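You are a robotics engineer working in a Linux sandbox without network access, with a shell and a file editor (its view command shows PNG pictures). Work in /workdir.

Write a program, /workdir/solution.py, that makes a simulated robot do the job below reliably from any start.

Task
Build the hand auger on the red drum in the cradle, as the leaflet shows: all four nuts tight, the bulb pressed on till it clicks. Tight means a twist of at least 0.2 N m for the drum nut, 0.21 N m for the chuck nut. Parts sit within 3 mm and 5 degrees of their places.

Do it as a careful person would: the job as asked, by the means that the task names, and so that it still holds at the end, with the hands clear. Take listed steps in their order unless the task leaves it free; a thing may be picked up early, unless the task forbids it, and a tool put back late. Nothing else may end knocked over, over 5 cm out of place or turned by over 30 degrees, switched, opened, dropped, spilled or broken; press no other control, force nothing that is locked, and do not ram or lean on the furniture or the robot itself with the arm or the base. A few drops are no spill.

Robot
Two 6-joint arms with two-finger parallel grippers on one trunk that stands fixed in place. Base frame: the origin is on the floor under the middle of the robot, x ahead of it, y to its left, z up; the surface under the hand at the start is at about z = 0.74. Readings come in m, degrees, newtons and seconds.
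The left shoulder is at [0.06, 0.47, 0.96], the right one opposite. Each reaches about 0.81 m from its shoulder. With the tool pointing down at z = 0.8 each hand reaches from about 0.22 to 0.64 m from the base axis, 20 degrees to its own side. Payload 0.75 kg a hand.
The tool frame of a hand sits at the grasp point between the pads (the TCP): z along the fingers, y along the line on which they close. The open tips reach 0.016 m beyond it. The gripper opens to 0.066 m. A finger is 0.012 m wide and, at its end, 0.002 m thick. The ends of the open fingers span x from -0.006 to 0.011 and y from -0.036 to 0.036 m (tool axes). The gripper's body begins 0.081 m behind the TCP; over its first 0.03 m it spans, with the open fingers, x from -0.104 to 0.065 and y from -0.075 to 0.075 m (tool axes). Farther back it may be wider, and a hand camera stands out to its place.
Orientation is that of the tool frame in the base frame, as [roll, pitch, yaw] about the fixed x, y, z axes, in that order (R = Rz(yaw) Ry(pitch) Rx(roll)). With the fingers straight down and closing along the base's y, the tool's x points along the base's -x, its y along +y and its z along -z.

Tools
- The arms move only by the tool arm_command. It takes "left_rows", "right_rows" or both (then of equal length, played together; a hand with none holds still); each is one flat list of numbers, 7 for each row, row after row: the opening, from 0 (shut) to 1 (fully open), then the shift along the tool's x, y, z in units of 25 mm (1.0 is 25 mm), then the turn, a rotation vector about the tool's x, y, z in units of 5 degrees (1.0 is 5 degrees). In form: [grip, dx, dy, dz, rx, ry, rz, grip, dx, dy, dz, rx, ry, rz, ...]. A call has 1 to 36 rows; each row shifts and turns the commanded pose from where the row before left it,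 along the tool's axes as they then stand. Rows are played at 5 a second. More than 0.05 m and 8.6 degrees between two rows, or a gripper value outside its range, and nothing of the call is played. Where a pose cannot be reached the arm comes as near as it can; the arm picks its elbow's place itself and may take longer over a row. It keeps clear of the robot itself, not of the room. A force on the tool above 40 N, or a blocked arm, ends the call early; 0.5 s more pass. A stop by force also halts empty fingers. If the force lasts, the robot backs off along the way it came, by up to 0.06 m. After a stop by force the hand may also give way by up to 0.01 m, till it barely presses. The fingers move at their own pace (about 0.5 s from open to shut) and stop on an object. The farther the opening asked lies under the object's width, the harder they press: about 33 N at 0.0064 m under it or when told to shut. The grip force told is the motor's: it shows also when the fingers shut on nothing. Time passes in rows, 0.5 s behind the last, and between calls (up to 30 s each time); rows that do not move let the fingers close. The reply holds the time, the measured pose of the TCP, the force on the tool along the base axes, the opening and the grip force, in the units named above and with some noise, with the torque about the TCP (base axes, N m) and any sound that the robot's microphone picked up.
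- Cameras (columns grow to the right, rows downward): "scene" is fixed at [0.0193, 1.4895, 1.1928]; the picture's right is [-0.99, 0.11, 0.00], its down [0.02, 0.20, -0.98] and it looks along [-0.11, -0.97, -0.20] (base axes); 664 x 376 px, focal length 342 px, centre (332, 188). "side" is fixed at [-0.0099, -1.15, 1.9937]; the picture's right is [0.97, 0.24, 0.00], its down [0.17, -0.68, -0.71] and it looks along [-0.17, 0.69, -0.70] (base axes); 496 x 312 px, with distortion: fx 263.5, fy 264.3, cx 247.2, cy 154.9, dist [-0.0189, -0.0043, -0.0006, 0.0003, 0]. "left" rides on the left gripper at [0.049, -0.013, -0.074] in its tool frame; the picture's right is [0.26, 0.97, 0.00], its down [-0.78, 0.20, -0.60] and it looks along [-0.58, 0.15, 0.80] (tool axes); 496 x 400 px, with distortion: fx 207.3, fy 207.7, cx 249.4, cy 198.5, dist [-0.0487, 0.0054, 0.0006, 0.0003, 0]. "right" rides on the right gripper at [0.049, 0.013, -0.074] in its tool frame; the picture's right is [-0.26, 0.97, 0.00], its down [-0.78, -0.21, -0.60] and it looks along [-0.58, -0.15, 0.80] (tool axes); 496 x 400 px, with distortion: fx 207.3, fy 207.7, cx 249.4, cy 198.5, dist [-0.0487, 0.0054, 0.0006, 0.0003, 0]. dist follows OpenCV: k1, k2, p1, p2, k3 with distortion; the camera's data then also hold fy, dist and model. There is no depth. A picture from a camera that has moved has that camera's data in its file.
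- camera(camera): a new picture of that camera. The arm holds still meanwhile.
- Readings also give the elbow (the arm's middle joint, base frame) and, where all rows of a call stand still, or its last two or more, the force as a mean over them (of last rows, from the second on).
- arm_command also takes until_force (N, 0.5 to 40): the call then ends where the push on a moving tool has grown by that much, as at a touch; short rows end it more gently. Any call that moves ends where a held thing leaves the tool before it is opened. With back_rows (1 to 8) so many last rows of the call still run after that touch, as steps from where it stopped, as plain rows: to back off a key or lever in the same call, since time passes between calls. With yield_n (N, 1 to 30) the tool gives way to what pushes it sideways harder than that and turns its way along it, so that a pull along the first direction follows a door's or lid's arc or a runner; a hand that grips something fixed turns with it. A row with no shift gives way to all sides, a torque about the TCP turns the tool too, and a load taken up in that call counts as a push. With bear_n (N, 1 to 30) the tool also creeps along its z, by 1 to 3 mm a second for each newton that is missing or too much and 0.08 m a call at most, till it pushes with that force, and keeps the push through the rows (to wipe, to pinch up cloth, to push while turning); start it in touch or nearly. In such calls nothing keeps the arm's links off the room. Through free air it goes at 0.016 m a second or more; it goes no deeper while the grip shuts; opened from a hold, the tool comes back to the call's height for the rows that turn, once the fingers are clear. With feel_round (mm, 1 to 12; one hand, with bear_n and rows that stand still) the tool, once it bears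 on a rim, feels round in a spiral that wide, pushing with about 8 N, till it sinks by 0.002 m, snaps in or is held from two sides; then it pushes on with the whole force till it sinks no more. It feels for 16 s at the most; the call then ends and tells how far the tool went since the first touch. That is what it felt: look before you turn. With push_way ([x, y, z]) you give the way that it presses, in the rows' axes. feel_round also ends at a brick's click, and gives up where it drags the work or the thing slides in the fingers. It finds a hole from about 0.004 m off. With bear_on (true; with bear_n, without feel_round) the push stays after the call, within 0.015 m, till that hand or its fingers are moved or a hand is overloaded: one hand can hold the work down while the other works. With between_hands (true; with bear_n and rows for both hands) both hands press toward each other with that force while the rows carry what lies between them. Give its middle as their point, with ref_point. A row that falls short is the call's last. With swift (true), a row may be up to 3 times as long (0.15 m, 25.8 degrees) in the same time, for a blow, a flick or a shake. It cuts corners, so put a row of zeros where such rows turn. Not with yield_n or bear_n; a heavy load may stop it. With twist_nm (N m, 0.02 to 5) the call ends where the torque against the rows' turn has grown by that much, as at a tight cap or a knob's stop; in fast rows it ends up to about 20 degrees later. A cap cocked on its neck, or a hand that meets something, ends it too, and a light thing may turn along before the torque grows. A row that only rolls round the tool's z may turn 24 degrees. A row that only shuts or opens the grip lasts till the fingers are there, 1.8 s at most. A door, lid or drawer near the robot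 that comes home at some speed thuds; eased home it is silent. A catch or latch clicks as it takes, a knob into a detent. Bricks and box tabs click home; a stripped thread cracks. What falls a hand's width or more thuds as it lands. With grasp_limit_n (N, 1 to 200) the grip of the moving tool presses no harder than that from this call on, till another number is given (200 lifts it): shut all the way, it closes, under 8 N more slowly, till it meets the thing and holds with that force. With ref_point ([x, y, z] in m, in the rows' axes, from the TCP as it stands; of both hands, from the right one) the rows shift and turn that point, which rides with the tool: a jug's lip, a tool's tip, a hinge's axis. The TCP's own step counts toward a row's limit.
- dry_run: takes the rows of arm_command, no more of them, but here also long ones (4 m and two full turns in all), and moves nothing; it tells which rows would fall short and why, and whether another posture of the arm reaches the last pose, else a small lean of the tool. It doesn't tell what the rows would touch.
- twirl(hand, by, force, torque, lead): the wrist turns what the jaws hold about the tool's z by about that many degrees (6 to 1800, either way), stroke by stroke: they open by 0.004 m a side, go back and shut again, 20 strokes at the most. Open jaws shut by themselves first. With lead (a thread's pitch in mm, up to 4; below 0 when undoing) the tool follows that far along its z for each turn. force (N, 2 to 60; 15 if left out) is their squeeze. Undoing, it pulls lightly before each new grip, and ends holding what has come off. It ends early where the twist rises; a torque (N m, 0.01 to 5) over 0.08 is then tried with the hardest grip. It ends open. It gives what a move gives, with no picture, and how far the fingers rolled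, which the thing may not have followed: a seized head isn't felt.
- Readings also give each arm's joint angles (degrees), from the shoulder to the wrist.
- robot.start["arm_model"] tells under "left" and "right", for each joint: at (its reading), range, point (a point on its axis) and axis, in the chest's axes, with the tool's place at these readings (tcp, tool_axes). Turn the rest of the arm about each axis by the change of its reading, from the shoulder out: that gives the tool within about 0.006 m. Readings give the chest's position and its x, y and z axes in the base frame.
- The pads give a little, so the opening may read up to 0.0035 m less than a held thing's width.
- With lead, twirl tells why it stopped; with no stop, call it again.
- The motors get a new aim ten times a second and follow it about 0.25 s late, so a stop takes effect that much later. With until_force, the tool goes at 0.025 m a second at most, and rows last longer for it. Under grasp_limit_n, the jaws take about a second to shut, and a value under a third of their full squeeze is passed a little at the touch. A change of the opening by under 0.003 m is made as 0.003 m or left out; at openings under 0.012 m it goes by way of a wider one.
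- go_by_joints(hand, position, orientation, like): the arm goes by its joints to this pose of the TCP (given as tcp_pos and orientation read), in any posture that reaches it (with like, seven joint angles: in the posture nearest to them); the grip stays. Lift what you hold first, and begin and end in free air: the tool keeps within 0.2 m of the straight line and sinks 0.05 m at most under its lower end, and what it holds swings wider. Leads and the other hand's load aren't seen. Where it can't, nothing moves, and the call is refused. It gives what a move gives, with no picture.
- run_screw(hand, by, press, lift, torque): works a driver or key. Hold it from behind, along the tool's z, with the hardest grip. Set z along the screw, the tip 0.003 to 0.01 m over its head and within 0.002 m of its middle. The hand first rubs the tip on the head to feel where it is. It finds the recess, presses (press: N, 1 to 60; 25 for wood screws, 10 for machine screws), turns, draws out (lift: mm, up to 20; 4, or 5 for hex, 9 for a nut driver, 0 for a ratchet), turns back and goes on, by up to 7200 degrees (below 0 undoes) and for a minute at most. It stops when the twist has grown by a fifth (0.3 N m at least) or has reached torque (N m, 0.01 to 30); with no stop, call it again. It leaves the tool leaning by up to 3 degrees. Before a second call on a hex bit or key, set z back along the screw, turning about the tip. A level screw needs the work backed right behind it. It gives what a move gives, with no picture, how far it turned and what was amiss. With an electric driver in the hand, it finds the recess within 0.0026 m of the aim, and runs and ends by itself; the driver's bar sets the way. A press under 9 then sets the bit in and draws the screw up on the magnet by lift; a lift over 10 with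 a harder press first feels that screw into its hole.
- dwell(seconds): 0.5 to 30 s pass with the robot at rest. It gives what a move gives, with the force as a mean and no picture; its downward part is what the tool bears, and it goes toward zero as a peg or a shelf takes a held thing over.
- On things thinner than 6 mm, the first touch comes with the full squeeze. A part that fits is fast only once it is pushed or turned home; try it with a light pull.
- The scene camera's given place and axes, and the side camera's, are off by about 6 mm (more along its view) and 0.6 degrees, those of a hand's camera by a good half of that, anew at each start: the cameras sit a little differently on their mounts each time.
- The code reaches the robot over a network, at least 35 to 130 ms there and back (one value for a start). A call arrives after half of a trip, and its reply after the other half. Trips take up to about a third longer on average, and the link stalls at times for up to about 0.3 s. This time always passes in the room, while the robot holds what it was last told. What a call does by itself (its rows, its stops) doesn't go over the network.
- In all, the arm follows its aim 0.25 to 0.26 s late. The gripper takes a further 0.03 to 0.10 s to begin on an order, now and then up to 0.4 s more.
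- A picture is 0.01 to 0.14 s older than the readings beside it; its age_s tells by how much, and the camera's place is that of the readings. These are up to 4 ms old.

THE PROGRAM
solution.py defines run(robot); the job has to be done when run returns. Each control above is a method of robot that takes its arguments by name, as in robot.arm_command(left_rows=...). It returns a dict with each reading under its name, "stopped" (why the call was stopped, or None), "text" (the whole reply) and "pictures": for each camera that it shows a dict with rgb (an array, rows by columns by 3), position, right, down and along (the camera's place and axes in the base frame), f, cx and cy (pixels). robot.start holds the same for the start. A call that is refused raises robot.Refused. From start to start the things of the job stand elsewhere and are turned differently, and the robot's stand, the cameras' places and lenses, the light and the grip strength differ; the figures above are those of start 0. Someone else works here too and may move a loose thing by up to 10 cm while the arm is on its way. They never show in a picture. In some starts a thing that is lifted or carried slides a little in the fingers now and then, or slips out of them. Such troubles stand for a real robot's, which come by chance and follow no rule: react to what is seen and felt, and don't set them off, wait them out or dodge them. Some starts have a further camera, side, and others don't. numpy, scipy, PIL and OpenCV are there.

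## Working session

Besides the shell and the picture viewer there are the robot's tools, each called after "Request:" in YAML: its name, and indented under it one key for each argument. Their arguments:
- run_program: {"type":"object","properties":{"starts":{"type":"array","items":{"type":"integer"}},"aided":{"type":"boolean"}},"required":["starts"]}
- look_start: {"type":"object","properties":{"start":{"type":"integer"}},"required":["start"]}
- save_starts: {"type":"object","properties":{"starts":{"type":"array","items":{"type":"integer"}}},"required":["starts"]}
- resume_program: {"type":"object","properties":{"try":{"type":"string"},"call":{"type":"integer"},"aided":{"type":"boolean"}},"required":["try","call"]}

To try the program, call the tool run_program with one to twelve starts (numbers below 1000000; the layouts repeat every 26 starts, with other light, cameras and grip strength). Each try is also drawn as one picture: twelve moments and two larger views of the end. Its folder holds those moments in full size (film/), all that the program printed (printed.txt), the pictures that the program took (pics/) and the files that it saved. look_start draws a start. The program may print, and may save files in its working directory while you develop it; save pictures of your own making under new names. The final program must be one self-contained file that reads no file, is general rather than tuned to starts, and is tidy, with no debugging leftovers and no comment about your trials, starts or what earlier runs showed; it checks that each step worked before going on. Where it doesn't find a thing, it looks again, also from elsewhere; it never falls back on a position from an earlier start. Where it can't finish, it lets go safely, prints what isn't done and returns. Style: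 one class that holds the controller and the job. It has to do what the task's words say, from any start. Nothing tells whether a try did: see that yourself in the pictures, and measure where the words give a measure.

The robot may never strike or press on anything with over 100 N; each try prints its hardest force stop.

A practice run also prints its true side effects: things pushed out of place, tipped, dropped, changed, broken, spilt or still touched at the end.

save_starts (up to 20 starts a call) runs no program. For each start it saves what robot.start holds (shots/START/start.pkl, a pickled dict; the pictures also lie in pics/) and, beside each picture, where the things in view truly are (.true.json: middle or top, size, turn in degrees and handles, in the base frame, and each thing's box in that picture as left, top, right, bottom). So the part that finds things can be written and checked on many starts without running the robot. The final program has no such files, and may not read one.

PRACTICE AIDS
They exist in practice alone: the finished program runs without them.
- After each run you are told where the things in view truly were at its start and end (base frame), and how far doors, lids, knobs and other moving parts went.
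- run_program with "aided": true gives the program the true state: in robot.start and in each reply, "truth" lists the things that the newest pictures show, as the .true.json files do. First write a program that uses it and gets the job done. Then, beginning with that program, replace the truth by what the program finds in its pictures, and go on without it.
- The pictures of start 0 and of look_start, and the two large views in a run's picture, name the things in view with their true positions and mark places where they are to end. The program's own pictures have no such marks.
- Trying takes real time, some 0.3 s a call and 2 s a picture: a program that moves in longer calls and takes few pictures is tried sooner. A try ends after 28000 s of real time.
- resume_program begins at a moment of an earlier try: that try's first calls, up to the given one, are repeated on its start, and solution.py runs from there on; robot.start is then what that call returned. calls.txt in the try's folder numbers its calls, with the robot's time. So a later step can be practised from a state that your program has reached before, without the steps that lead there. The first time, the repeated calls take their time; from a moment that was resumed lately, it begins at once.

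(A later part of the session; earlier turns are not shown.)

```bash
cd /workdir; cat dev/job_0.py; cat dev/kin.py
```

```text
# ---------------------------------------------------------------- the job

OFFSET_SPREAD = np.array([1.5, 1.5, 2, 3, 3, 3, 0.006, 0.006, 0.006, 0.25, 0.25, 0.25])
CLEARLY = 0.48
SEARCH = np.array([(0, 0, 0), (0, 0, 0), (1.2, 0, 0), (-1.2, 0, 0), (0, 0.8, 0), (0, -0.8, 0), (2.3, 0, 0), (-2.3, 0, 0), (0, 0, 0)]) * MM
GAUGING = ([(0, 20, 0), (25, 35, 20), (-25, 35, -20), (0, 5, 0)],
           [(0, 25, 0), (0, 10, 40), (35, 35, 0), (45, 55, 15), (0, 55, 0), (-45, 55, -15), (-35, 35, 0), (0, 15, -45)])


class Trouble(Exception):
    """A step that did not work out."""


class Job:
    """The controller of the two arms and the steps of building the auger."""

    def __init__(self, robot):
        self.robot, self.mishaps = robot, (Trouble, robot.Refused, ValueError)
        self.arms = [Bag(name=name, side=side, shoulder=np.array([0.06, 0.47 * side, 0.96]), grip=1.0, way=np.zeros(6),
                         offsets=np.zeros(12), held=None, parked=False) for name, side in (('left', 1), ('right', -1))]
        self.parts = [Bag(kind=step.kind, step=step, place=None, seat=None, rating=0.0) for step in STEPS]
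        self.drum = Bag(kind=DRUM, place=None, seat=np.eye(4))
        self.sightings, self.decoys, self.table, self.boards, self.thuds = [], [], None, None, 0
        self.clutter = np.minimum(bare_space(), GRID[2] - np.float32(TABLE + COIL.posts[:, 4].max()))
        self.sense(robot.start)
        for arm in self.arms:
            self.reckon(arm)
            arm.mount = inverse(forward(arm, arm.q)) @ make_view(robot.start['pictures'][arm.name]).pose

    # ------------------------------------------------------------ moving

    def sense(self, reply):
        self.reply, self.thuds = reply, self.thuds + ('thud' in reply['text'])
        for arm in self.arms:
            rotation = Rotation.from_euler('xyz', reply[arm.name + '_orientation'], degrees=True).as_matrix()
            arm.q = backward(arm, pose(reply[arm.name + '_tcp_pos'], rotation))
            arm.opening = reply[arm.name + '_opening']

    @staticmethod
    def tool(arm, q=None, offsets=None):
        """Where the tool truly is at some joint readings, by default the present ones."""
        offsets = arm.offsets if offsets is None else offsets
        return pose(offsets[6:9]) @ forward(arm, (arm.q if q is None else q) + offsets[:6])

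    def eye(self, arm, q=None, offsets=None):
        offsets = arm.offsets if offsets is None else offsets
        return self.tool(arm, q, offsets) @ pose(rotation=spin(offsets[9:])) @ arm.mount

    @staticmethod
    def joints(arm, tool, slack=0.005, bend=0.0):
        """The joint readings that put the tool at a pose, or None; it is drawn in by some slack where reach or a least bend demands."""
        inward = unit((arm.shoulder - tool[:3, 3]) * [1, 1, 0])
        for back in slack * np.linspace(0, 1, 15) ** 2:
            q = backward(arm, pose(back * inward - arm.offsets[6:9]) @ tool) - arm.offsets[:6]
            if (LOWEST < q).all() and (q < HIGHEST).all() and q[2] > bend:
                return q
        return None

    @staticmethod
    def lead(arm, q, way, push=0.0):
        """How far the joints' aims must lie beyond their places, against weight and friction and to push with a force."""
        levers = np.degrees(jacobian(arm, q)[:3])
        load = levers.T @ (UP * (arm.held.kind.weight if arm.held else 0) + push)
        return levers[2] * SAG + (load + way * np.maximum(FRICTION + 0.2 * load * np.sign(levers[2]), 0)) / STIFFNESS

    def reckon(self, arm):
        """Finds the joints' aims from the motors' torques, after a call that has moved them by itself."""
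        force, torque = (np.array(self.reply[arm.name + name]) for name in ('_force', '_ft_torque'))
        slope = jacobian(arm, arm.q, (0, 0, -HAND))
        torques = -np.r_[np.degrees(slope[:3, :3]).T @ force, slope[3:, 3:].T @ torque]
        arm.aim = arm.q + np.degrees(jacobian(arm, arm.q)[2]) * SAG + (torques - IDLE_TORQUE) / STIFFNESS
        arm.way = np.zeros(6)

    def play(self, arm, aims, **options):
        """Sends aims for the joints as rows; tells whether all of them were played."""
        rows, last = [], arm.aim
        for aim in aims:
            distance, angle = apart(forward(arm, last), forward(arm, aim))
            stages = np.linspace(last, aim, int(max(distance / 0.04, angle / 7.5)) + 2)
            for a, b in zip(stages, stages[1:]):
                step = inverse(forward(arm, a)) @ forward(arm, b)
                rows.append([arm.grip, *step[:3, 3] / 0.025, *spin_of(step[:3, :3]) / 5])
            last = aim
        arm.aim = last
        for first in range(0, len(rows), 36):
            flat = [float(value) for row in rows[first:first + 36] for value in row]
            self.sense(self.robot.arm_command(**{arm.name + '_rows': flat}, **options))
            if self.reply['stopped']:
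                self.reckon(arm)
            if arm.held and (arm.opening < 0.5 * arm.held.hold.width or 'left the tool' in (self.reply['stopped'] or '')):
                thing, arm.held = arm.held, None
                thing.place = None
                raise Trouble(f'the {thing.kind.name} slipped out of the fingers')
            if self.reply['stopped']:
                return False
        return True

    def drive(self, arm, steps, rest=0, **options):
        """Plays steps of joint readings and pushes; a row before each turning back takes up the big joints' friction."""
        aims, last = [], arm.q
        for q, push in steps:
            if q is None:
                raise Trouble('a way is out of reach')
            if abs(q - last).max() > 1e-6:
                way = np.tanh((q - last) / ONSET)
                if abs(way - arm.way)[1:3].max() > 0.6:
                    aims.append(last + self.lead(arm, last, way, push))
                arm.way = way
            aims.append(q + self.lead(arm, q, arm.way, push))
            last = q
        return self.play(arm, aims + aims[-1:] * rest, **options)

    def follow(self, arm, path, pace=0.03, rest=1, gain=0.7):
        """Leads the arm through joint readings, by pace metres a row at the most."""
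        stages = [arm.q]
        for q in path:
            if q is None:
                raise Trouble('a way is out of reach')
            distance, angle = apart(forward(arm, stages[-1]), forward(arm, q))
            count = int(max(distance / pace, angle / 6.5, abs(q - stages[-1]).max() / 6.5)) + 1
            stages += list(np.linspace(stages[-1], q, count + 1)[1:])
        done = self.drive(arm, [(q, 0.0) for q in stages[1:]], rest)
        if done:
            self.rebase(arm, stages[-1], gain)
        return done

    @staticmethod
    def rebase(arm, q, gain):
        """Puts part of the joints' distance from q down to their aims not being where they were thought to be."""
        arm.aim = arm.aim + gain * (arm.q - q)

    def straight(self, arm, start, end, step=0.02):
        """Joint readings along a straight line of the tool."""
        distance, angle = apart(start, end)
        count = int(max(distance / step, angle / 6)) + 1
        return [self.joints(arm, between(start, end, (k + 1) / count)) for k in range(count)]

    def line(self, arm, tool, pace=0.02):
        return self.follow(arm, self.straight(arm, self.tool(arm), tool, pace), 1.1 * pace)

    def lift(self, arm, rise, pace=0.012):
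        """Takes the tool straight up, drawn in as far as reach demands."""
        path = [self.joints(arm, pose(UP * z) @ self.tool(arm), 0.05, min(arm.q[2] - 6, 30))
                for z in np.linspace(0, rise, 2 + int(rise / pace))[1:]]
        self.follow(arm, [q for q in path if q is not None], 1.1 * pace)

    def miss(self, arm, tool, point):
        """The shift of a point of the tool, and the turn, that lead to a pose."""
        now = self.tool(arm)
        return np.r_[carry(tool, point) - carry(now, point), spin_of(tool[:3, :3] @ now[:3, :3].T)]

    def trim(self, arm, tool, point, upright=0.3, turning=(0.5, 0.5, 0.5), push=0.0):
        """One fine move toward a pose; the shoulder, whose friction is large, turns back only where it must."""
        weights = np.r_[1 / MM, 1 / MM, upright / MM, turning]
        slope, miss = jacobian(arm, arm.q + arm.offsets[:6], point) * weights[:, None], self.miss(arm, tool, point) * weights
        step, spared = (np.linalg.solve(slope.T @ slope + np.diag(reluctance), slope.T @ miss)
                        for reluctance in ([0.1] * 6, [0.1, 1e6, 0.1, 0.1, 0.1, 0.1]))
        way = np.tanh(step / ONSET)
        if step[1] * arm.way[1] <= 0 and np.linalg.norm(miss - slope @ spared) < 1:
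            step, way = spared, np.tanh(spared / ONSET)
            way[1] = 0.5 * np.sign(arm.way[1])
        q, arm.way = arm.q + step, way
        self.play(arm, [q + self.lead(arm, q, way, push)] * 2)
        return q

    def settle(self, arm, tool, point=PAD, across=0.5 * MM, along=1.5 * MM, tries=5, **options):
        """Corrects the arm in free air till a point of the tool is at its place; tells how far off it is sideways."""
        for attempt in range(tries):
            self.rebase(arm, self.trim(arm, tool, point, 0.7 * across / along, **options), 0.4)
            miss = self.miss(arm, tool, point)
            if np.hypot(*miss[:2]) < across and abs(miss[2]) < along:
                break
        return np.hypot(*miss[:2])

    def set_grip(self, arm, opening, rows=2):
        """Opens or shuts the fingers to a width in metres; with no rows, that happens in the next move."""
        arm.grip = float(np.clip(opening / OPENING, 0, 1))
        self.play(arm, [arm.aim] * rows)

    # ------------------------------------------------------------ keeping clear

    @property
    def things(self):
        """The drum and the parts whose places are known."""
        return [thing for thing in (self.drum, *self.parts) if thing.place is not None]

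    def space(self, but=(), hand=None):
        """A grid of distances from the clutter, from the known things but some, and from a hand."""
        space = self.clutter.copy()
        for thing in self.things:
            if not any(thing is spared for spared in (*but, *(arm.held for arm in self.arms))):
                stamp(space, posts_of(thing.kind, thing.place))
        if hand and not hand.parked:
            stamp(space, [(x, y, radius, 0, z + radius)
                          for (x, y, z), radius in zip(carry(self.tool(hand), HAND_BALLS[:, :3]), HAND_BALLS[:, 3])])
        return space

    def other(self, arm):
        return self.arms[arm.side > 0]

    def room(self, arm, tools, body, space):
        """How clear some points of the tool, and the forearm, are at each of some poses."""
        swings = np.nan_to_num(backward(arm, pose(-arm.offsets[6:9]) @ tools)[:, :2])
        elbows = arm.shoulder + Rotation.from_euler('ZY', swings, degrees=True).apply(UPPER_ARM)
        forearms = np.linspace(elbows, tools[:, :3, 3] - HAND * tools[:, :3, 2], 15, axis=1)
        return np.minimum(clearance(space, tools, body), gaps(space, forearms).min(1) - FOREARM_RADIUS)

    @staticmethod
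    def body(arm):
        """Points on the hand and on what it holds, in the tool's frame."""
        if not arm.held:
            return hand_points(arm.side, max(arm.opening, arm.grip * OPENING))
        return np.vstack([hand_points(arm.side, arm.opening), carry(arm.held.grasp, post_points(arm.held.kind.posts))])

    def leg(self, arm, start, end):
        """Joint readings on the way between two others; on it, the wrist keeps what is held from tipping."""
        path = np.linspace(start, end, 2 + int((abs(end - start) / [2.5, 2.5, 2.5, 5, 5, 6]).max()))
        if arm.held:
            level, ups = path.copy(), unit(np.linspace(self.tool(arm, start)[2, :3], self.tool(arm, end)[2, :3], len(path)))
            for q, up in zip(level[1:-1], ups[1:]):
                _, wrist, _, tool = chain(arm, q + arm.offsets[:6])
                rotation = righting(tool[:3, :3] @ up) @ tool[:3, :3]
                q[3:] = np.clip(backward(arm, pose(wrist + HAND * rotation[:, 2], rotation)) - arm.offsets[:6], LOWEST + 4, HIGHEST - 2)[3:]
            path = level if abs(np.diff(level, axis=0)).max() < 60 else path
        return list(path[1:])

    def route(self, arm, goal):
        """Joint readings along the lowest clear way to a pose, or along the least tight one."""
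        ends, body, space = np.array([self.tool(arm), goal]), self.body(arm), self.space(hand=self.other(arm))
        rooms, best, last = self.room(arm, ends, body, space), (np.inf, None), self.joints(arm, goal)
        for height in np.r_[0, np.arange(ends[:, 2, 3].min() + 0.03, 1.25, 0.03)]:
            corners = [self.joints(arm, pose(UP * (height - end[2, 3])) @ end, 0.2, min(q[2] - 3, 45))
                       for end, q in zip(ends, (arm.q, last)) if end[2, 3] < height]
            corners = [arm.q] + [q for q in corners if q is not None] + [last]
            path = [q for a, b in zip(corners, corners[1:]) for q in self.leg(arm, a, b)]
            tools = np.array([self.tool(arm, q) for q in path])
            away = tools[:, None, :3, 3] - ends[:, :3, 3]
            need = np.minimum((rooms - MM + 0.2 * np.linalg.norm(away, axis=2)).min(1), 0.025)
            floor = np.minimum(TABLE - 0.02 + 1.5 * np.linalg.norm(away[..., :2], axis=2).min(1), 0.83)
            lowest = (tools[:, 2, :3] @ body.T).min(1) + tools[:, 2, 3]
            short = np.maximum(need - self.room(arm, tools, body, space), floor - lowest).max()
            if short < best[0]:
                best = short, path if arm.held else corners[1:]
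            if short <= 0:
                break
        return best[1]

    def travel(self, arm, goal, pace=0.035, alone=True):
        """Takes the tool to a pose; unless it is to stay, the other arm first gets out of the way."""
        if self.joints(arm, goal) is None:
            raise Trouble('a place is out of reach')
        if alone:
            self.park(self.other(arm))
        arm.parked = False
        for slower in (1, 1.5, 2, 2, 3, 3):
            if self.follow(arm, self.route(arm, goal), pace / slower) and apart(self.tool(arm), goal)[0] < 0.02:
                return
        raise Trouble('the arm does not get where it should')

    def park(self, arm):
        if not arm.parked:
            self.travel(arm, pose([0.3, 0.47 * arm.side, 1.05], attitude(0, 0)), alone=False)
            arm.parked = True

    # ------------------------------------------------------------ looking

    def look(self, arm):
        view = make_view(self.robot.camera(camera=arm.name)['pictures'][arm.name])
        view.arm, view.q, view.opening, view.pose = arm, arm.q, arm.opening, self.eye(arm)
        view.mount = inverse(self.tool(arm)) @ view.pose
        view.screens = list(zip(FINGERS, finger_places(arm.mount, arm.opening)))
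        return view

    def gauge_camera(self, arm):
        """Finds how the camera sits on the hand, from the fingers seen against the wall."""
        best = 0.0, arm.mount
        for azimuth, tilt in ((0, 70), (-25, 60), (15, 45)):
            self.travel(arm, pose([0.45, 0.3 * arm.side, 1.1], attitude(azimuth * arm.side, tilt)))
            views = []
            for opening in (OPENING, 0.033, 0.016):
                self.set_grip(arm, opening)
                views.append(self.look(arm))
            self.set_grip(arm, OPENING)
            mount, score = fit_mount(views, arm.mount)
            best = max(best, (score, mount), key=lambda pair: pair[0])
            if score > 0.85:
                break
        arm.mount = best[1]

    def vantage(self, arm, target, swing, tilt, roll, spot, space):
        """A clear tool pose that has a target at a spot of the tool's frame, or farther along the camera's ray through it."""
        rotation, body = attitude(heading(target - arm.shoulder) + swing, tilt, roll), hand_points(arm.side, OPENING)
        for farther in np.arange(1, 2.5, 0.1):
            tool = pose(target - rotation @ (arm.mount[:3, 3] + farther * (spot - arm.mount[:3, 3])), rotation)
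            q = self.joints(arm, tool)
            if q is not None and 28 < q[2] < 135 and self.room(arm, tool[None], body, space)[0] > 0.02:
                return tool
        return None

    def look_from(self, arm, tool):
        """A picture from a pose, with the fingers open."""
        self.set_grip(arm, OPENING, 0)
        self.travel(arm, tool)
        return self.look(arm)

    def sight_drum(self, view, reach, yaws):
        """Adds a view of the drum to the sightings; tells whether it shows the drum well."""
        found = sight(view, DRUM.shape, inverse(self.eye(view.arm, view.q)) @ self.drum.place, reach, yaws)
        if found.score < 0.55:
            return False
        noise = 4 * found.covariance + np.diag(np.array([0.3 * MM] * 3 + [0.1] * 3) ** 2)
        self.sightings.append(Bag(arm=view.arm, q=view.q, place=found.place, weight=np.linalg.inv(np.linalg.cholesky(noise))))
        self.reconcile()
        return True

    def reconcile(self):
        """Finds the joints' offsets and the drum's place that best explain all sightings of the drum."""
        def misfit(x):
            drum = pose(x[24:27], turn('z', x[27]))
            rows = [x[:24] / np.tile(OFFSET_SPREAD, 2), [(x[26] - RIM) / 0.002]]
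            for seen in self.sightings:
                place = inverse(self.eye(seen.arm, seen.q, x[:12] if seen.arm.side > 0 else x[12:24])) @ drum
                change = cv2.Rodrigues(place[:3, :3] @ seen.place[:3, :3].T)[0].ravel()
                rows.append(seen.weight @ np.r_[(place - seen.place)[:3, 3], np.degrees(change)])
            return np.concatenate(rows)

        start = np.r_[self.arms[0].offsets, self.arms[1].offsets, self.drum.place[:3, 3], heading(self.drum.place[:3, 0])]
        scale = np.r_[OFFSET_SPREAD, OFFSET_SPREAD, 0.006, 0.006, 0.006, 2]
        x = least_squares(misfit, start, x_scale=scale, loss='soft_l1', f_scale=2, max_nfev=8).x
        self.arms[0].offsets, self.arms[1].offsets, self.drum.place = x[:12], x[12:24], pose(x[24:27], turn('z', x[27]))

    def gauge_arm(self, arm, ways):
        """Looks at the drum in some ways (swing, tilt, roll), to learn how the arm's readings are off."""
        space = self.space()
        for way in ways:
            tool = first_of(self.vantage(arm, self.drum.place[:3, 3], *way, np.array([x, 0, 0.14]), space) for x in (0.005, -0.045, -0.1))
            if tool is not None:
                rough = sum(seen.arm is arm for seen in self.sightings) < 3
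                self.sight_drum(self.look_from(arm, tool), 40 if rough else 15, range(-12, 13, 4) if rough else (-4, 0, 4))


# ---------------------------------------------------------------- the arms

UPPER_ARM, FOREARM, HAND = np.array([0.0595, 0.0, 0.3]), 0.3, 0.1997
LOWEST = np.array([-105, -50, 16, -170, 8, -172.0])
HIGHEST = np.array([105, 69, 145, 170, 123, 172.0])
STIFFNESS = np.array([1.9, 1.9, 3.3, 0.7, 1.1, 0.4])
FRICTION = np.array([0.28, 2.2, 1.6, 0.1, 0.24, 0.05])
LIMB_WEIGHTS, SHOULDER_TORQUE = (19.6, 10.5, 2.9), 10.2
IDLE_TORQUE = np.array([0, -0.6, -0.1, 0, 0, 0])
SAG = np.array([0, 2.3, 0.7, 1.0, -1.0, 0])
ONSET = np.array([0.05, 0.03, 0.2, 0.3, 0.3, 0.3])
DOWN = np.diag([-1.0, 1.0, -1.0])
OPENING = 0.066


def chain(arm, q):
    """The elbow, the wrist, the six joint axes and the tool's pose at some joint angles."""
    waist = turn('z', q[0])
    elbow = arm.shoulder + waist @ turn('y', q[1]) @ UPPER_ARM
    forearm = waist @ turn('y', q[1] + q[2]) @ turn('z', q[3])
    wrist = elbow + FOREARM * forearm[:, 2]
    tool = forearm @ turn('y', q[4]) @ turn('z', q[5])
    axes = np.array([UP, waist[:, 1], waist[:, 1], forearm[:, 2], forearm[:, 1], tool[:, 2]])
    return elbow, wrist, axes, pose(wrist + HAND * tool[:, 2], tool)


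def forward(arm, q):
    return chain(arm, q)[3]


def jacobian(arm, q, point=(0, 0, 0)):
    """Shift (m) of a point of the tool and turn (degrees) of the tool for a degree of each joint."""
    elbow, wrist, axes, tool = chain(arm, q)
    levers = carry(tool, point) - np.array([arm.shoulder, arm.shoulder, elbow, wrist, wrist, wrist])
    return np.vstack([np.radians(np.cross(axes, levers)).T, axes.T])


def backward(arm, tool):
    """Joint angles for a tool pose, or for each in a list; they are not numbers where the arm is too short."""
    x, y, z = (tool[..., :3, 3] - HAND * tool[..., :3, 2] - arm.shoulder).T
    upper, kink = np.linalg.norm(UPPER_ARM), np.arctan2(UPPER_ARM[0], UPPER_ARM[2])
    cosine = (x * x + y * y + z * z - upper ** 2 - FOREARM ** 2) / (2 * upper * FOREARM)
    bend, waist = np.arccos(np.where(abs(cosine) < 1, cosine, np.nan)), np.arctan2(y, x)
    lean = np.arctan2(np.hypot(x, y), z) - np.arctan2(FOREARM * np.sin(bend), upper + FOREARM * cosine)
    c, s, axes = np.cos(waist), np.sin(waist), tool[..., :3, :3].T
    out, aside = c * axes[:, 0] + s * axes[:, 1], c * axes[:, 1] - s * axes[:, 0]
    c, s = np.cos(lean + bend), np.sin(lean + bend)
    under, along = c * out - s * axes[:, 2], s * out + c * axes[:, 2]
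    return np.degrees([waist, lean - kink, bend + kink, np.arctan2(aside[2], under[2]), np.arccos(np.clip(along[2], -1, 1)),
                       np.arctan2(along[1], -along[0])]).T


def shoulder_torque(q, weight):
    """What the shoulder bears (N m) with a weight in the fingers."""
    lean, dip, roll, bend = np.radians([q[..., 1], q[..., 1] + q[..., 2], q[..., 3], q[..., 4]])
    levers = (UPPER_ARM[2] * np.sin(lean) + UPPER_ARM[0] * np.cos(lean), FOREARM * np.sin(dip),
              HAND * (np.cos(dip) * np.sin(bend) * np.cos(roll) + np.sin(dip) * np.cos(bend)))
    return sum((limb + weight) * lever for limb, lever in zip(LIMB_WEIGHTS, levers))


def strain(q, weight=0.0, push=0.0):
    """How badly an arm does fine work with a weight or a push: stretched, with a straight wrist or near a joint's end."""
    cost = np.maximum(45 - q[..., 2], 0) / 15 + np.maximum(27 - q[..., 2], 0) / 4 + (weight + push) * np.maximum(60 - q[..., 2], 0) / 40
    cost = cost + np.maximum(30 - q[..., 4], 0) / 10 + abs(q[..., 3]) / 120
    cost = cost + np.maximum(abs(q) - HIGHEST + 12, 0)[..., 3:].sum(-1) / 6 + np.maximum(q[..., 1] - HIGHEST[1] + 3, 0) / 3
    overload = np.maximum(shoulder_torque(q, weight) - SHOULDER_TORQUE, 0) * (weight > 0)
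    return np.where(((LOWEST < q) & (q < HIGHEST)).all(-1) & (overload < 1.8), cost + 4 * overload, np.inf)


def attitude(azimuth, tilt, roll=0.0):
    """A tool that points down, leant by tilt so that its fingers point toward the azimuth, then rolled."""
    return turn('z', azimuth) @ turn('y', -tilt) @ DOWN @ turn('z', roll)


def between(a, b, share):
    change = spin_of(b[:3, :3] @ a[:3, :3].T)
    return nudged(a, share * np.r_[b[:3, 3] - a[:3, 3], change])


def apart(a, b):
    """Distance (m) and angle (degrees) between two poses."""
    cosine = (np.trace(a[:3, :3].T @ b[:3, :3]) - 1) / 2
    return np.linalg.norm(a[:3, 3] - b[:3, 3]), np.degrees(np.arccos(np.clip(cosine, -1, 1)))
```

```bash
cd /workdir; cat dev/job_1.py
```

```text
    # ------------------------------------------------------------ choosing grasps

    def stance(self, arm, paths, opening, space, tips=0.5 * MM, weight=0.0, push=0.0):
        """The cost of taking the tool through each of some rows of poses; it is endless where that cannot be done."""
        tools, points = paths.reshape(-1, 4, 4), hand_points(arm.side, opening)
        strains = strain(backward(arm, pose(-arm.offsets[6:9]) @ tools) - arm.offsets[:6], weight, push)
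        costs, tip = strains.reshape(paths.shape[:2]).max(1), points[:, 2] >= -0.005
        for part, least, enough, price in ((points[~tip][::30], 2.5 * MM, 0, 0), (points[tip], tips, 0.004, 100),
                                           (points[~tip], 2.5 * MM, 0.014, 130)):
            some = np.flatnonzero(costs < np.inf)
            if len(some):
                room = self.room(arm, paths[some].reshape(-1, 4, 4), part, space).reshape(len(some), -1).min(1)
                costs[some] += np.where(room < least, np.inf, price * np.maximum(enough - room, 0))
        return costs

    def grasp_costs(self, arm, way, places, wanted, space, margin=MARGIN):
        """The cost of each wanted grasp, by tilt and azimuth in the part's frame, for holding a part at all of some places."""
        wanted = wanted & way.clear & (abs((places[0] @ way.tools)[..., 2, 1]) < 0.2)
        costs = np.full(wanted.shape, np.inf)
        costs[wanted] = self.stance(arm, np.array(places) @ way.tools[wanted][:, None], way.width + margin, space, weight=way.weight)
        return costs

    def table_costs(self, way, place, wanted, space):
        """The grasp costs of both arms for a part on the table."""
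        places = [pose(UP * rise) @ place for rise in (0, HOVER / 2, HOVER)]
        return np.array([self.grasp_costs(arm, way, places, mask, space) for arm, mask in zip(self.arms, wanted)])

    def least_cost(self, thing, place, space):
        """The cost of the best grasp of any sort for a part on the table."""
        return min(self.table_costs(way, place, USUAL | (not upright(place)), space).min() for way in thing.kind.holds)

    def best_move(self, thing, way, starts, ends, target):
        """The cheapest arm and grasp for taking a part to a target, given the grasp costs at both ends."""
        later = (ends[:, :, None, :] + target.spin_cost(AZIMUTHS[None, :] - AZIMUTHS[:, None])).min(3)
        costs = starts + later + abs(TILTS - thing.kind.tilt)[:, None] / 30
        side, i, k = np.unravel_index(costs.argmin(), costs.shape)
        return Bag(cost=costs.min(), arm=self.arms[side], way=way, grasp=way.tools[i, k], target=target)

    def plan(self, thing, goal, direct=True):
        """The best next move that takes a part toward a goal: straight there, or to a better place on the table."""
        holds, space = thing.kind.holds, self.space([thing])
        ends = np.array([self.grasp_costs(arm, holds[0], goal.places, USUAL[0], space, 0.004) for arm in self.arms])
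        for graze in (0, 0.002):
            starts = [self.table_costs(way, thing.place, [True, True], space + np.float32(graze)) for way in holds]
            if np.min(starts) < np.inf:
                break
        best = self.best_move(thing, holds[0], starts[0], ends if direct else ends + np.inf, goal)
        for place in self.resting_places(thing, space) if best.cost > 4.5 and np.min(starts) < np.inf else ():
            rest = self.goal(thing, place, 0.0, HOVER)
            onward = self.best_move(thing, holds[0], self.table_costs(holds[0], place, USUAL | (not upright(place)), space), ends, goal)
            for way, start in zip(holds, starts):
                wanted = (start < np.inf).any(2, keepdims=True)
                move = self.best_move(thing, way, start, self.table_costs(way, place, wanted, space), rest)
                move.cost += min(onward.cost, 30) + 2 + (way is not holds[0]) + bool(way.aside)
                best = min(best, move, key=lambda option: option.cost)
            if best.cost < np.min(starts) + 5.5:
                break
        return best

    @staticmethod
    def goal(thing, place, low, high):
        """A place for a part, reached from between two heights above it, with the cost of its being turned there."""
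        period = (thing.kind.period or 5) if upright(place) else 360
        return Bag(place=place, places=[pose(UP * rise) @ place for rise in (low, high)],
                   spin_cost=lambda turned: np.where(abs(wrap(turned, period)) < 2.5, 0.0, np.inf))

    def resting_places(self, thing, space):
        """Clear places on the table where both hands get at a part, the best first."""
        radius = thing.kind.posts[0, 2]
        inland = (distance_transform_edt(self.table) * GRID_STEP > radius + 0.03) & (SPOTS[..., 0] > 0.28)
        spots = SPOTS[::5, ::5][inland[::5, ::5]] + UP * TABLE
        room = gaps(space, spots) - radius
        far = np.max([np.linalg.norm((spots - arm.shoulder)[:, :2], axis=1) for arm in self.arms], 0)
        chosen = []
        for k in np.argsort(10 * np.maximum(far, 0.52) - 30 * room):
            if room[k] > 0.022 and far[k] < 0.75 and len(chosen) < 4 and all(np.linalg.norm(spots[k] - other) > 0.05 for other in chosen):
                chosen.append(spots[k])
        yaws = (-60, 120, -30, 150, 60, -120, 0, 180, 90, -90) if thing.kind.period == 360 else (0,)
        places = [pose(spot, turn('z', yaw)) for spot in chosen for yaw in yaws]
        if not upright(thing.place):
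            places += [pose(spot + UP * radius, turn('z', yaw) @ turn('y', 90)) for spot in chosen[:2] for yaw in (140, -40, -140)]
        return [place for place in places if gaps(space, carry(place, post_points(thing.kind.posts))).min() > 0.011]

    # ------------------------------------------------------------ handling parts

    @staticmethod
    def confirm(thing, views, reach, least):
        """Fits a part's place to the views of the hand that is about to grip it; tells whether the last one shows it there."""
        found = refine(thing.kind, thing.place, views, reach)
        if found.scores[-1] > least:
            thing.place = found.place
        return found.scores[-1] > least

    @staticmethod
    def regrasped(thing, change):
        """The motion, in the tool's frame, of a held part that shifts and turns between the pads."""
        pivot = pose(thing.hold.pad)
        return nudged(pivot, change) @ inverse(pivot)

    @staticmethod
    def slip(thing, one, other):
        """How far two grasps of a part differ; a degree counts as half a millimetre."""
        return np.linalg.norm(carry(other @ inverse(one), thing.hold.pad) - thing.hold.pad) + apart(one, other)[1] * 0.5 * MM

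    def fit_grasp(self, arm, shots):
        """Fits how the held part sits in the fingers, also where it has slid, swung or spun in them; tells how far it has.

        Each shot is a view, the tool's pose in its camera's frame, and what else may hide the part there.
        """
        thing, down = arm.held, -self.tool(arm)[2, :3] * [1, 0, 1]

        def items(grasp):
            return [(view, thing.kind.shape, eye @ grasp, screens) for view, eye, screens in shots]

        def promise(grasp):
            return np.mean([edge_score(item[0], contour(*item, 4)) for item in items(grasp)]) - 5 * self.slip(thing, thing.taken, grasp)

        def fitted(grasp):
            found = fit(lambda x: items(self.regrasped(thing, x) @ grasp),
                        [1.5 * MM, 0.5 * MM, 1.5 * MM, 0.7, 1.5, 0.7], (5, 4, 3, 2, 1.5, 1.5))
            grasp = self.regrasped(thing, found.x) @ grasp
            return Bag(score=max(found.scores), grasp=grasp, merit=found.score - 5 * self.slip(thing, thing.taken, grasp))

        def bettered(best, guesses, gain):
            other = max(map(fitted, sorted(guesses, key=promise)[-3:]), key=lambda found: found.merit)
            return other if other.merit > best.merit + gain and other.score > CLEARLY else best

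        best = fitted(thing.grasp)
        if best.score < 0.75 and not thing.kind.period:
            best = bettered(best, [self.regrasped(thing, np.r_[0, 0, 0, tip * np.cross(down, [0, 1, 0]) + [0, swing, 0]]) @ best.grasp
                                   for tip, swing in product(range(-16, 17, 4), range(-12, 13, 4))], 0.1)
        if best.score < 0.7:
            best = bettered(best, [self.regrasped(thing, np.r_[down * slide * MM, 0, swing, 0]) @ thing.grasp
                                   for slide, swing in product(range(-20, 21 if best.score > 0.4 else 45, 2), range(-24, 25, 4))], 0.08)
        if thing.kind.period:
            best = bettered(best, [best.grasp @ pose(rotation=turn('z', yaw)) for yaw in np.arange(-15, 16, 1.5)], 0.01)
        moved, thing.grasp, thing.score = self.slip(thing, thing.grasp, best.grasp), best.grasp, best.score
        return moved

    def gauge_grasp(self, arm):
        view = self.look(arm)
        return self.fit_grasp(arm, [(view, inverse(view.mount), view.screens)])

    def pick(self, thing, move, least):
        """Grips a part and lifts it; tells whether it was still where it had been seen, by some least score of its edges."""
        arm, way, grasp = move.arm, move.way, move.grasp
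        self.park(self.other(arm))
        self.set_grip(arm, way.width + MARGIN, 0)
        self.travel(arm, pose(UP * HOVER) @ thing.place @ grasp)
        views = [self.look(arm)]
        if not self.confirm(thing, views, 0.007, least):
            return False
        self.line(arm, pose(UP * (0.008 if way.aside else 0.004)) @ thing.place @ grasp, 0.01)
        views.append(self.look(arm))
        if not self.confirm(thing, views, 0.003, least):
            self.lift(arm, HOVER)
            return False
        self.settle(arm, thing.place @ grasp, way.pad, MM, MM, 4)
        thing.hold, thing.grasp = way, inverse(self.tool(arm)) @ thing.place
        thing.grasp[1, 3] -= carry(thing.grasp @ grasp, way.pad)[1]
        thing.taken = thing.grasp
        self.set_grip(arm, 0, 4)
        if abs(arm.opening - way.width + MM) < 0.004:
            arm.held = thing
        else:
            self.set_grip(arm, way.width + MARGIN)
        self.lift(arm, 0.03, 0.008)
        moved = self.gauge_grasp(arm) if arm.held else 0.0
        if arm.held and (thing.score < 0.8 * least or moved > 0.025):
            thing.grasp = thing.taken
            self.stand(arm, thing.place)
        elif moved > 0.01:
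            self.put_back(arm)
        return bool(arm.held)

    def bring(self, arm, goal):
        """Carries the held part to above a goal, turned as suits the arm; tells by how much it is turned."""
        thing, turns = arm.held, pose(rotation=np.array([turn('z', azimuth) for azimuth in AZIMUTHS]))
        for _ in range(3):
            paths = np.array(goal.places) @ (turns @ inverse(thing.grasp))[:, None]
            costs = goal.spin_cost(AZIMUTHS) + self.stance(arm, paths, thing.hold.width + 0.004, self.space(), -2 * MM, thing.kind.weight)
            if costs.min() == np.inf:
                break
            self.travel(arm, paths[costs.argmin(), 1], 0.028)
            if self.gauge_grasp(arm) < 0.005:
                return turns[costs.argmin()]
        raise Trouble(f'the {thing.kind.name} sits badly in the fingers')

    def lower(self, arm, goal, point, stage=0.015):
        """Lowers the tool upright onto a pose in stages; tells how far above it something stopped it."""
        above = -self.miss(arm, goal, point)[2]
        while above > MM:
            aim = above - stage if above > 1.3 * stage else 0
            path = self.straight(arm, pose(UP * above) @ goal, pose(UP * aim) @ goal, stage / 3)
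            self.follow(arm, path, gain=0)
            start, above = above, -self.miss(arm, goal, point)[2]
            if aim == 0 or above - aim > max(4 * MM, 0.4 * (start - aim)):
                break
            self.rebase(arm, path[-1], 0.5)
        return above

    def release(self, arm, place, margin=0.008):
        """Lets go of the held part, which is now at a place, and lifts the hand off it."""
        thing, arm.held = arm.held, None
        thing.place = place
        self.drive(arm, [(arm.q, 0.0)])
        self.set_grip(arm, thing.hold.width + margin)
        self.lift(arm, 0.035)

    def stand(self, arm, place):
        """Lowers the held part onto the table, and lets go of it."""
        for _ in range(3):
            if self.lower(arm, pose(-UP * 0.007) @ place @ inverse(arm.held.grasp), arm.held.hold.pad, 0.012) < 0.016:
                break
        self.release(arm, place)

    def put_back(self, arm, cost=lambda place: 0):
        """Stands the held part where it was taken from, or else in another clear place; costly places come last."""
        thing = arm.held
        for place in sorted([thing.place] + self.resting_places(thing, self.space()), key=cost):
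            try:
                return self.stand(arm, place @ self.bring(arm, self.goal(thing, place, 0.0, HOVER)))
            except Trouble:
                if not arm.held:
                    raise
        place = self.tool(arm) @ thing.grasp
        self.travel(arm, pose(thing.place[:3, 3] + UP * HOVER - place[:3, 3]) @ self.tool(arm), 0.028)
        return self.stand(arm, pose(thing.place[:3, 3], place[:3, :3]))

    def fetch(self, thing, goal, direct=True):
        """Gets a part into the fingers of an arm that can take it to a goal, by way of the table where it must.

        If it is not to go there directly, it is only moved to a better place.
        """
        for attempt in range(7):
            self.find(thing)
            move = self.plan(thing, goal, direct)
            if move.cost == np.inf and not direct:
                break
            if move.cost == np.inf:
                self.rake_out(thing)
            elif self.pick(thing, move, 0.8 * thing.kind.least / (1 + attempt / 3)):
                if move.target is not goal:
                    self.put_back(move.arm, lambda place: np.linalg.norm(place - move.target.place) + 9 * (place is thing.place))
                if move.target is goal or not direct:
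                    return move.arm
        raise Trouble(f'the {thing.kind.name} could not be picked up')

    def plan_rake(self, thing, rake):
        """The cost of the best stroke of the pistol grip's handle that frees a part, the grip's places on it and the part's last."""
        space, best, ends = self.space([thing, rake]), (np.inf, [], None), {}
        *middle, radius, foot, _ = posts_of(thing.kind, thing.place)[0]
        start, body = np.array([*middle, min(foot, thing.place[2, 3])]), post_points(GRIP.posts)
        for arm, way, bend, face in product(self.arms, range(0, 360, 5), (0, -1.5, 1.5, -3, 3), RAKE_FACES):
            step, costs, places, room = pose([0.01, 0, 0], turn('z', bend)), np.where(USUAL[0], 0.0, np.inf), [], 0.008
            spot = pose(start, turn('z', way)) @ inverse(step)
            while len(places) < 18 and (len(places) < 2 or gaps(space, spot[:3, 3] + UP * 0.004) > radius - 0.005):
                places.append(spot @ pose([-radius, 0, MM]) @ face)
                room = min(room, gaps(space, carry(places[-1], body)).min())
                costs = np.maximum(costs, self.grasp_costs(arm, GRIP.holds[0], places[-1:], (costs < np.inf) & (room > 0), space, 0.004))
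                if costs.min() == np.inf:
                    break
                end, cell = pose(spot[:3, 3] - start) @ thing.place, tuple(spot[:2, 3].round(2))
                if cell not in ends:
                    ends[cell] = self.least_cost(thing, end, space)
                best = min(best, (ends[cell] + costs.min() - 200 * room, list(places), end), key=lambda stroke: stroke[0])
                spot = spot @ step
        return best

    def rake_out(self, thing):
        """Pushes a small part that the fingers cannot get at into the open, with the handle of the pistol grip."""
        rake = next(part for part in self.parts if part.kind is GRIP)
        cost, places, end = self.plan_rake(thing, rake) if rake.seat is None and thing.kind.bulk < GRIP.bulk else (np.inf, [], None)
        if cost == np.inf:
            raise Trouble(f'there is no way to grip the {thing.kind.name}')
        goal = self.goal(rake, places[0], 0.0, 0.03)
        goal.places += places[1:]
        arm = self.fetch(rake, goal)
        self.bring(arm, goal)
        shift = pose((self.inspect(arm).site - self.drum.place)[:3, 3])
        tools = [shift @ place @ inverse(rake.grasp) for place in places]
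        self.line(arm, pose(UP * 0.003) @ tools[0], 0.01)
        self.settle(arm, tools[0], carry(rake.grasp, [0.1, 0, 0]), MM, MM, 3)
        for tool in tools[1:] + tools[-3:0:-2] + [tools[0], pose(UP * 0.03) @ tools[0]]:
            self.line(arm, tool, 0.006)
        thing.place, space = end, self.space([thing])
        self.put_back(arm, lambda place: max(self.least_cost(thing, end, stamp(space.copy(), posts_of(GRIP, place))), 3))

    def hemmed_in(self, thing, earlier):
        """Whether a part will be hard to grip once some earlier ones are built in."""
        space = self.space([thing, *earlier])
        for part in earlier:
            stamp(space, posts_of(part.kind, self.drum.place @ part.step.seat))
        return self.table_costs(thing.kind.holds[0], thing.place, [True, True], space).min() > 4

    def gather(self):
        """Moves the small parts that will be hard to get at later to better places, as far as that can be done now."""
        loose = [thing for thing in self.parts if thing.seat is None]
        for k, thing in enumerate(loose):
            if thing.kind.bulk < COIL.bulk and thing.place is not None and self.hemmed_in(thing, loose[:k]):
                try:
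                    self.fetch(thing, self.target(thing), False)
                except Trouble:
                    self.recover()
```

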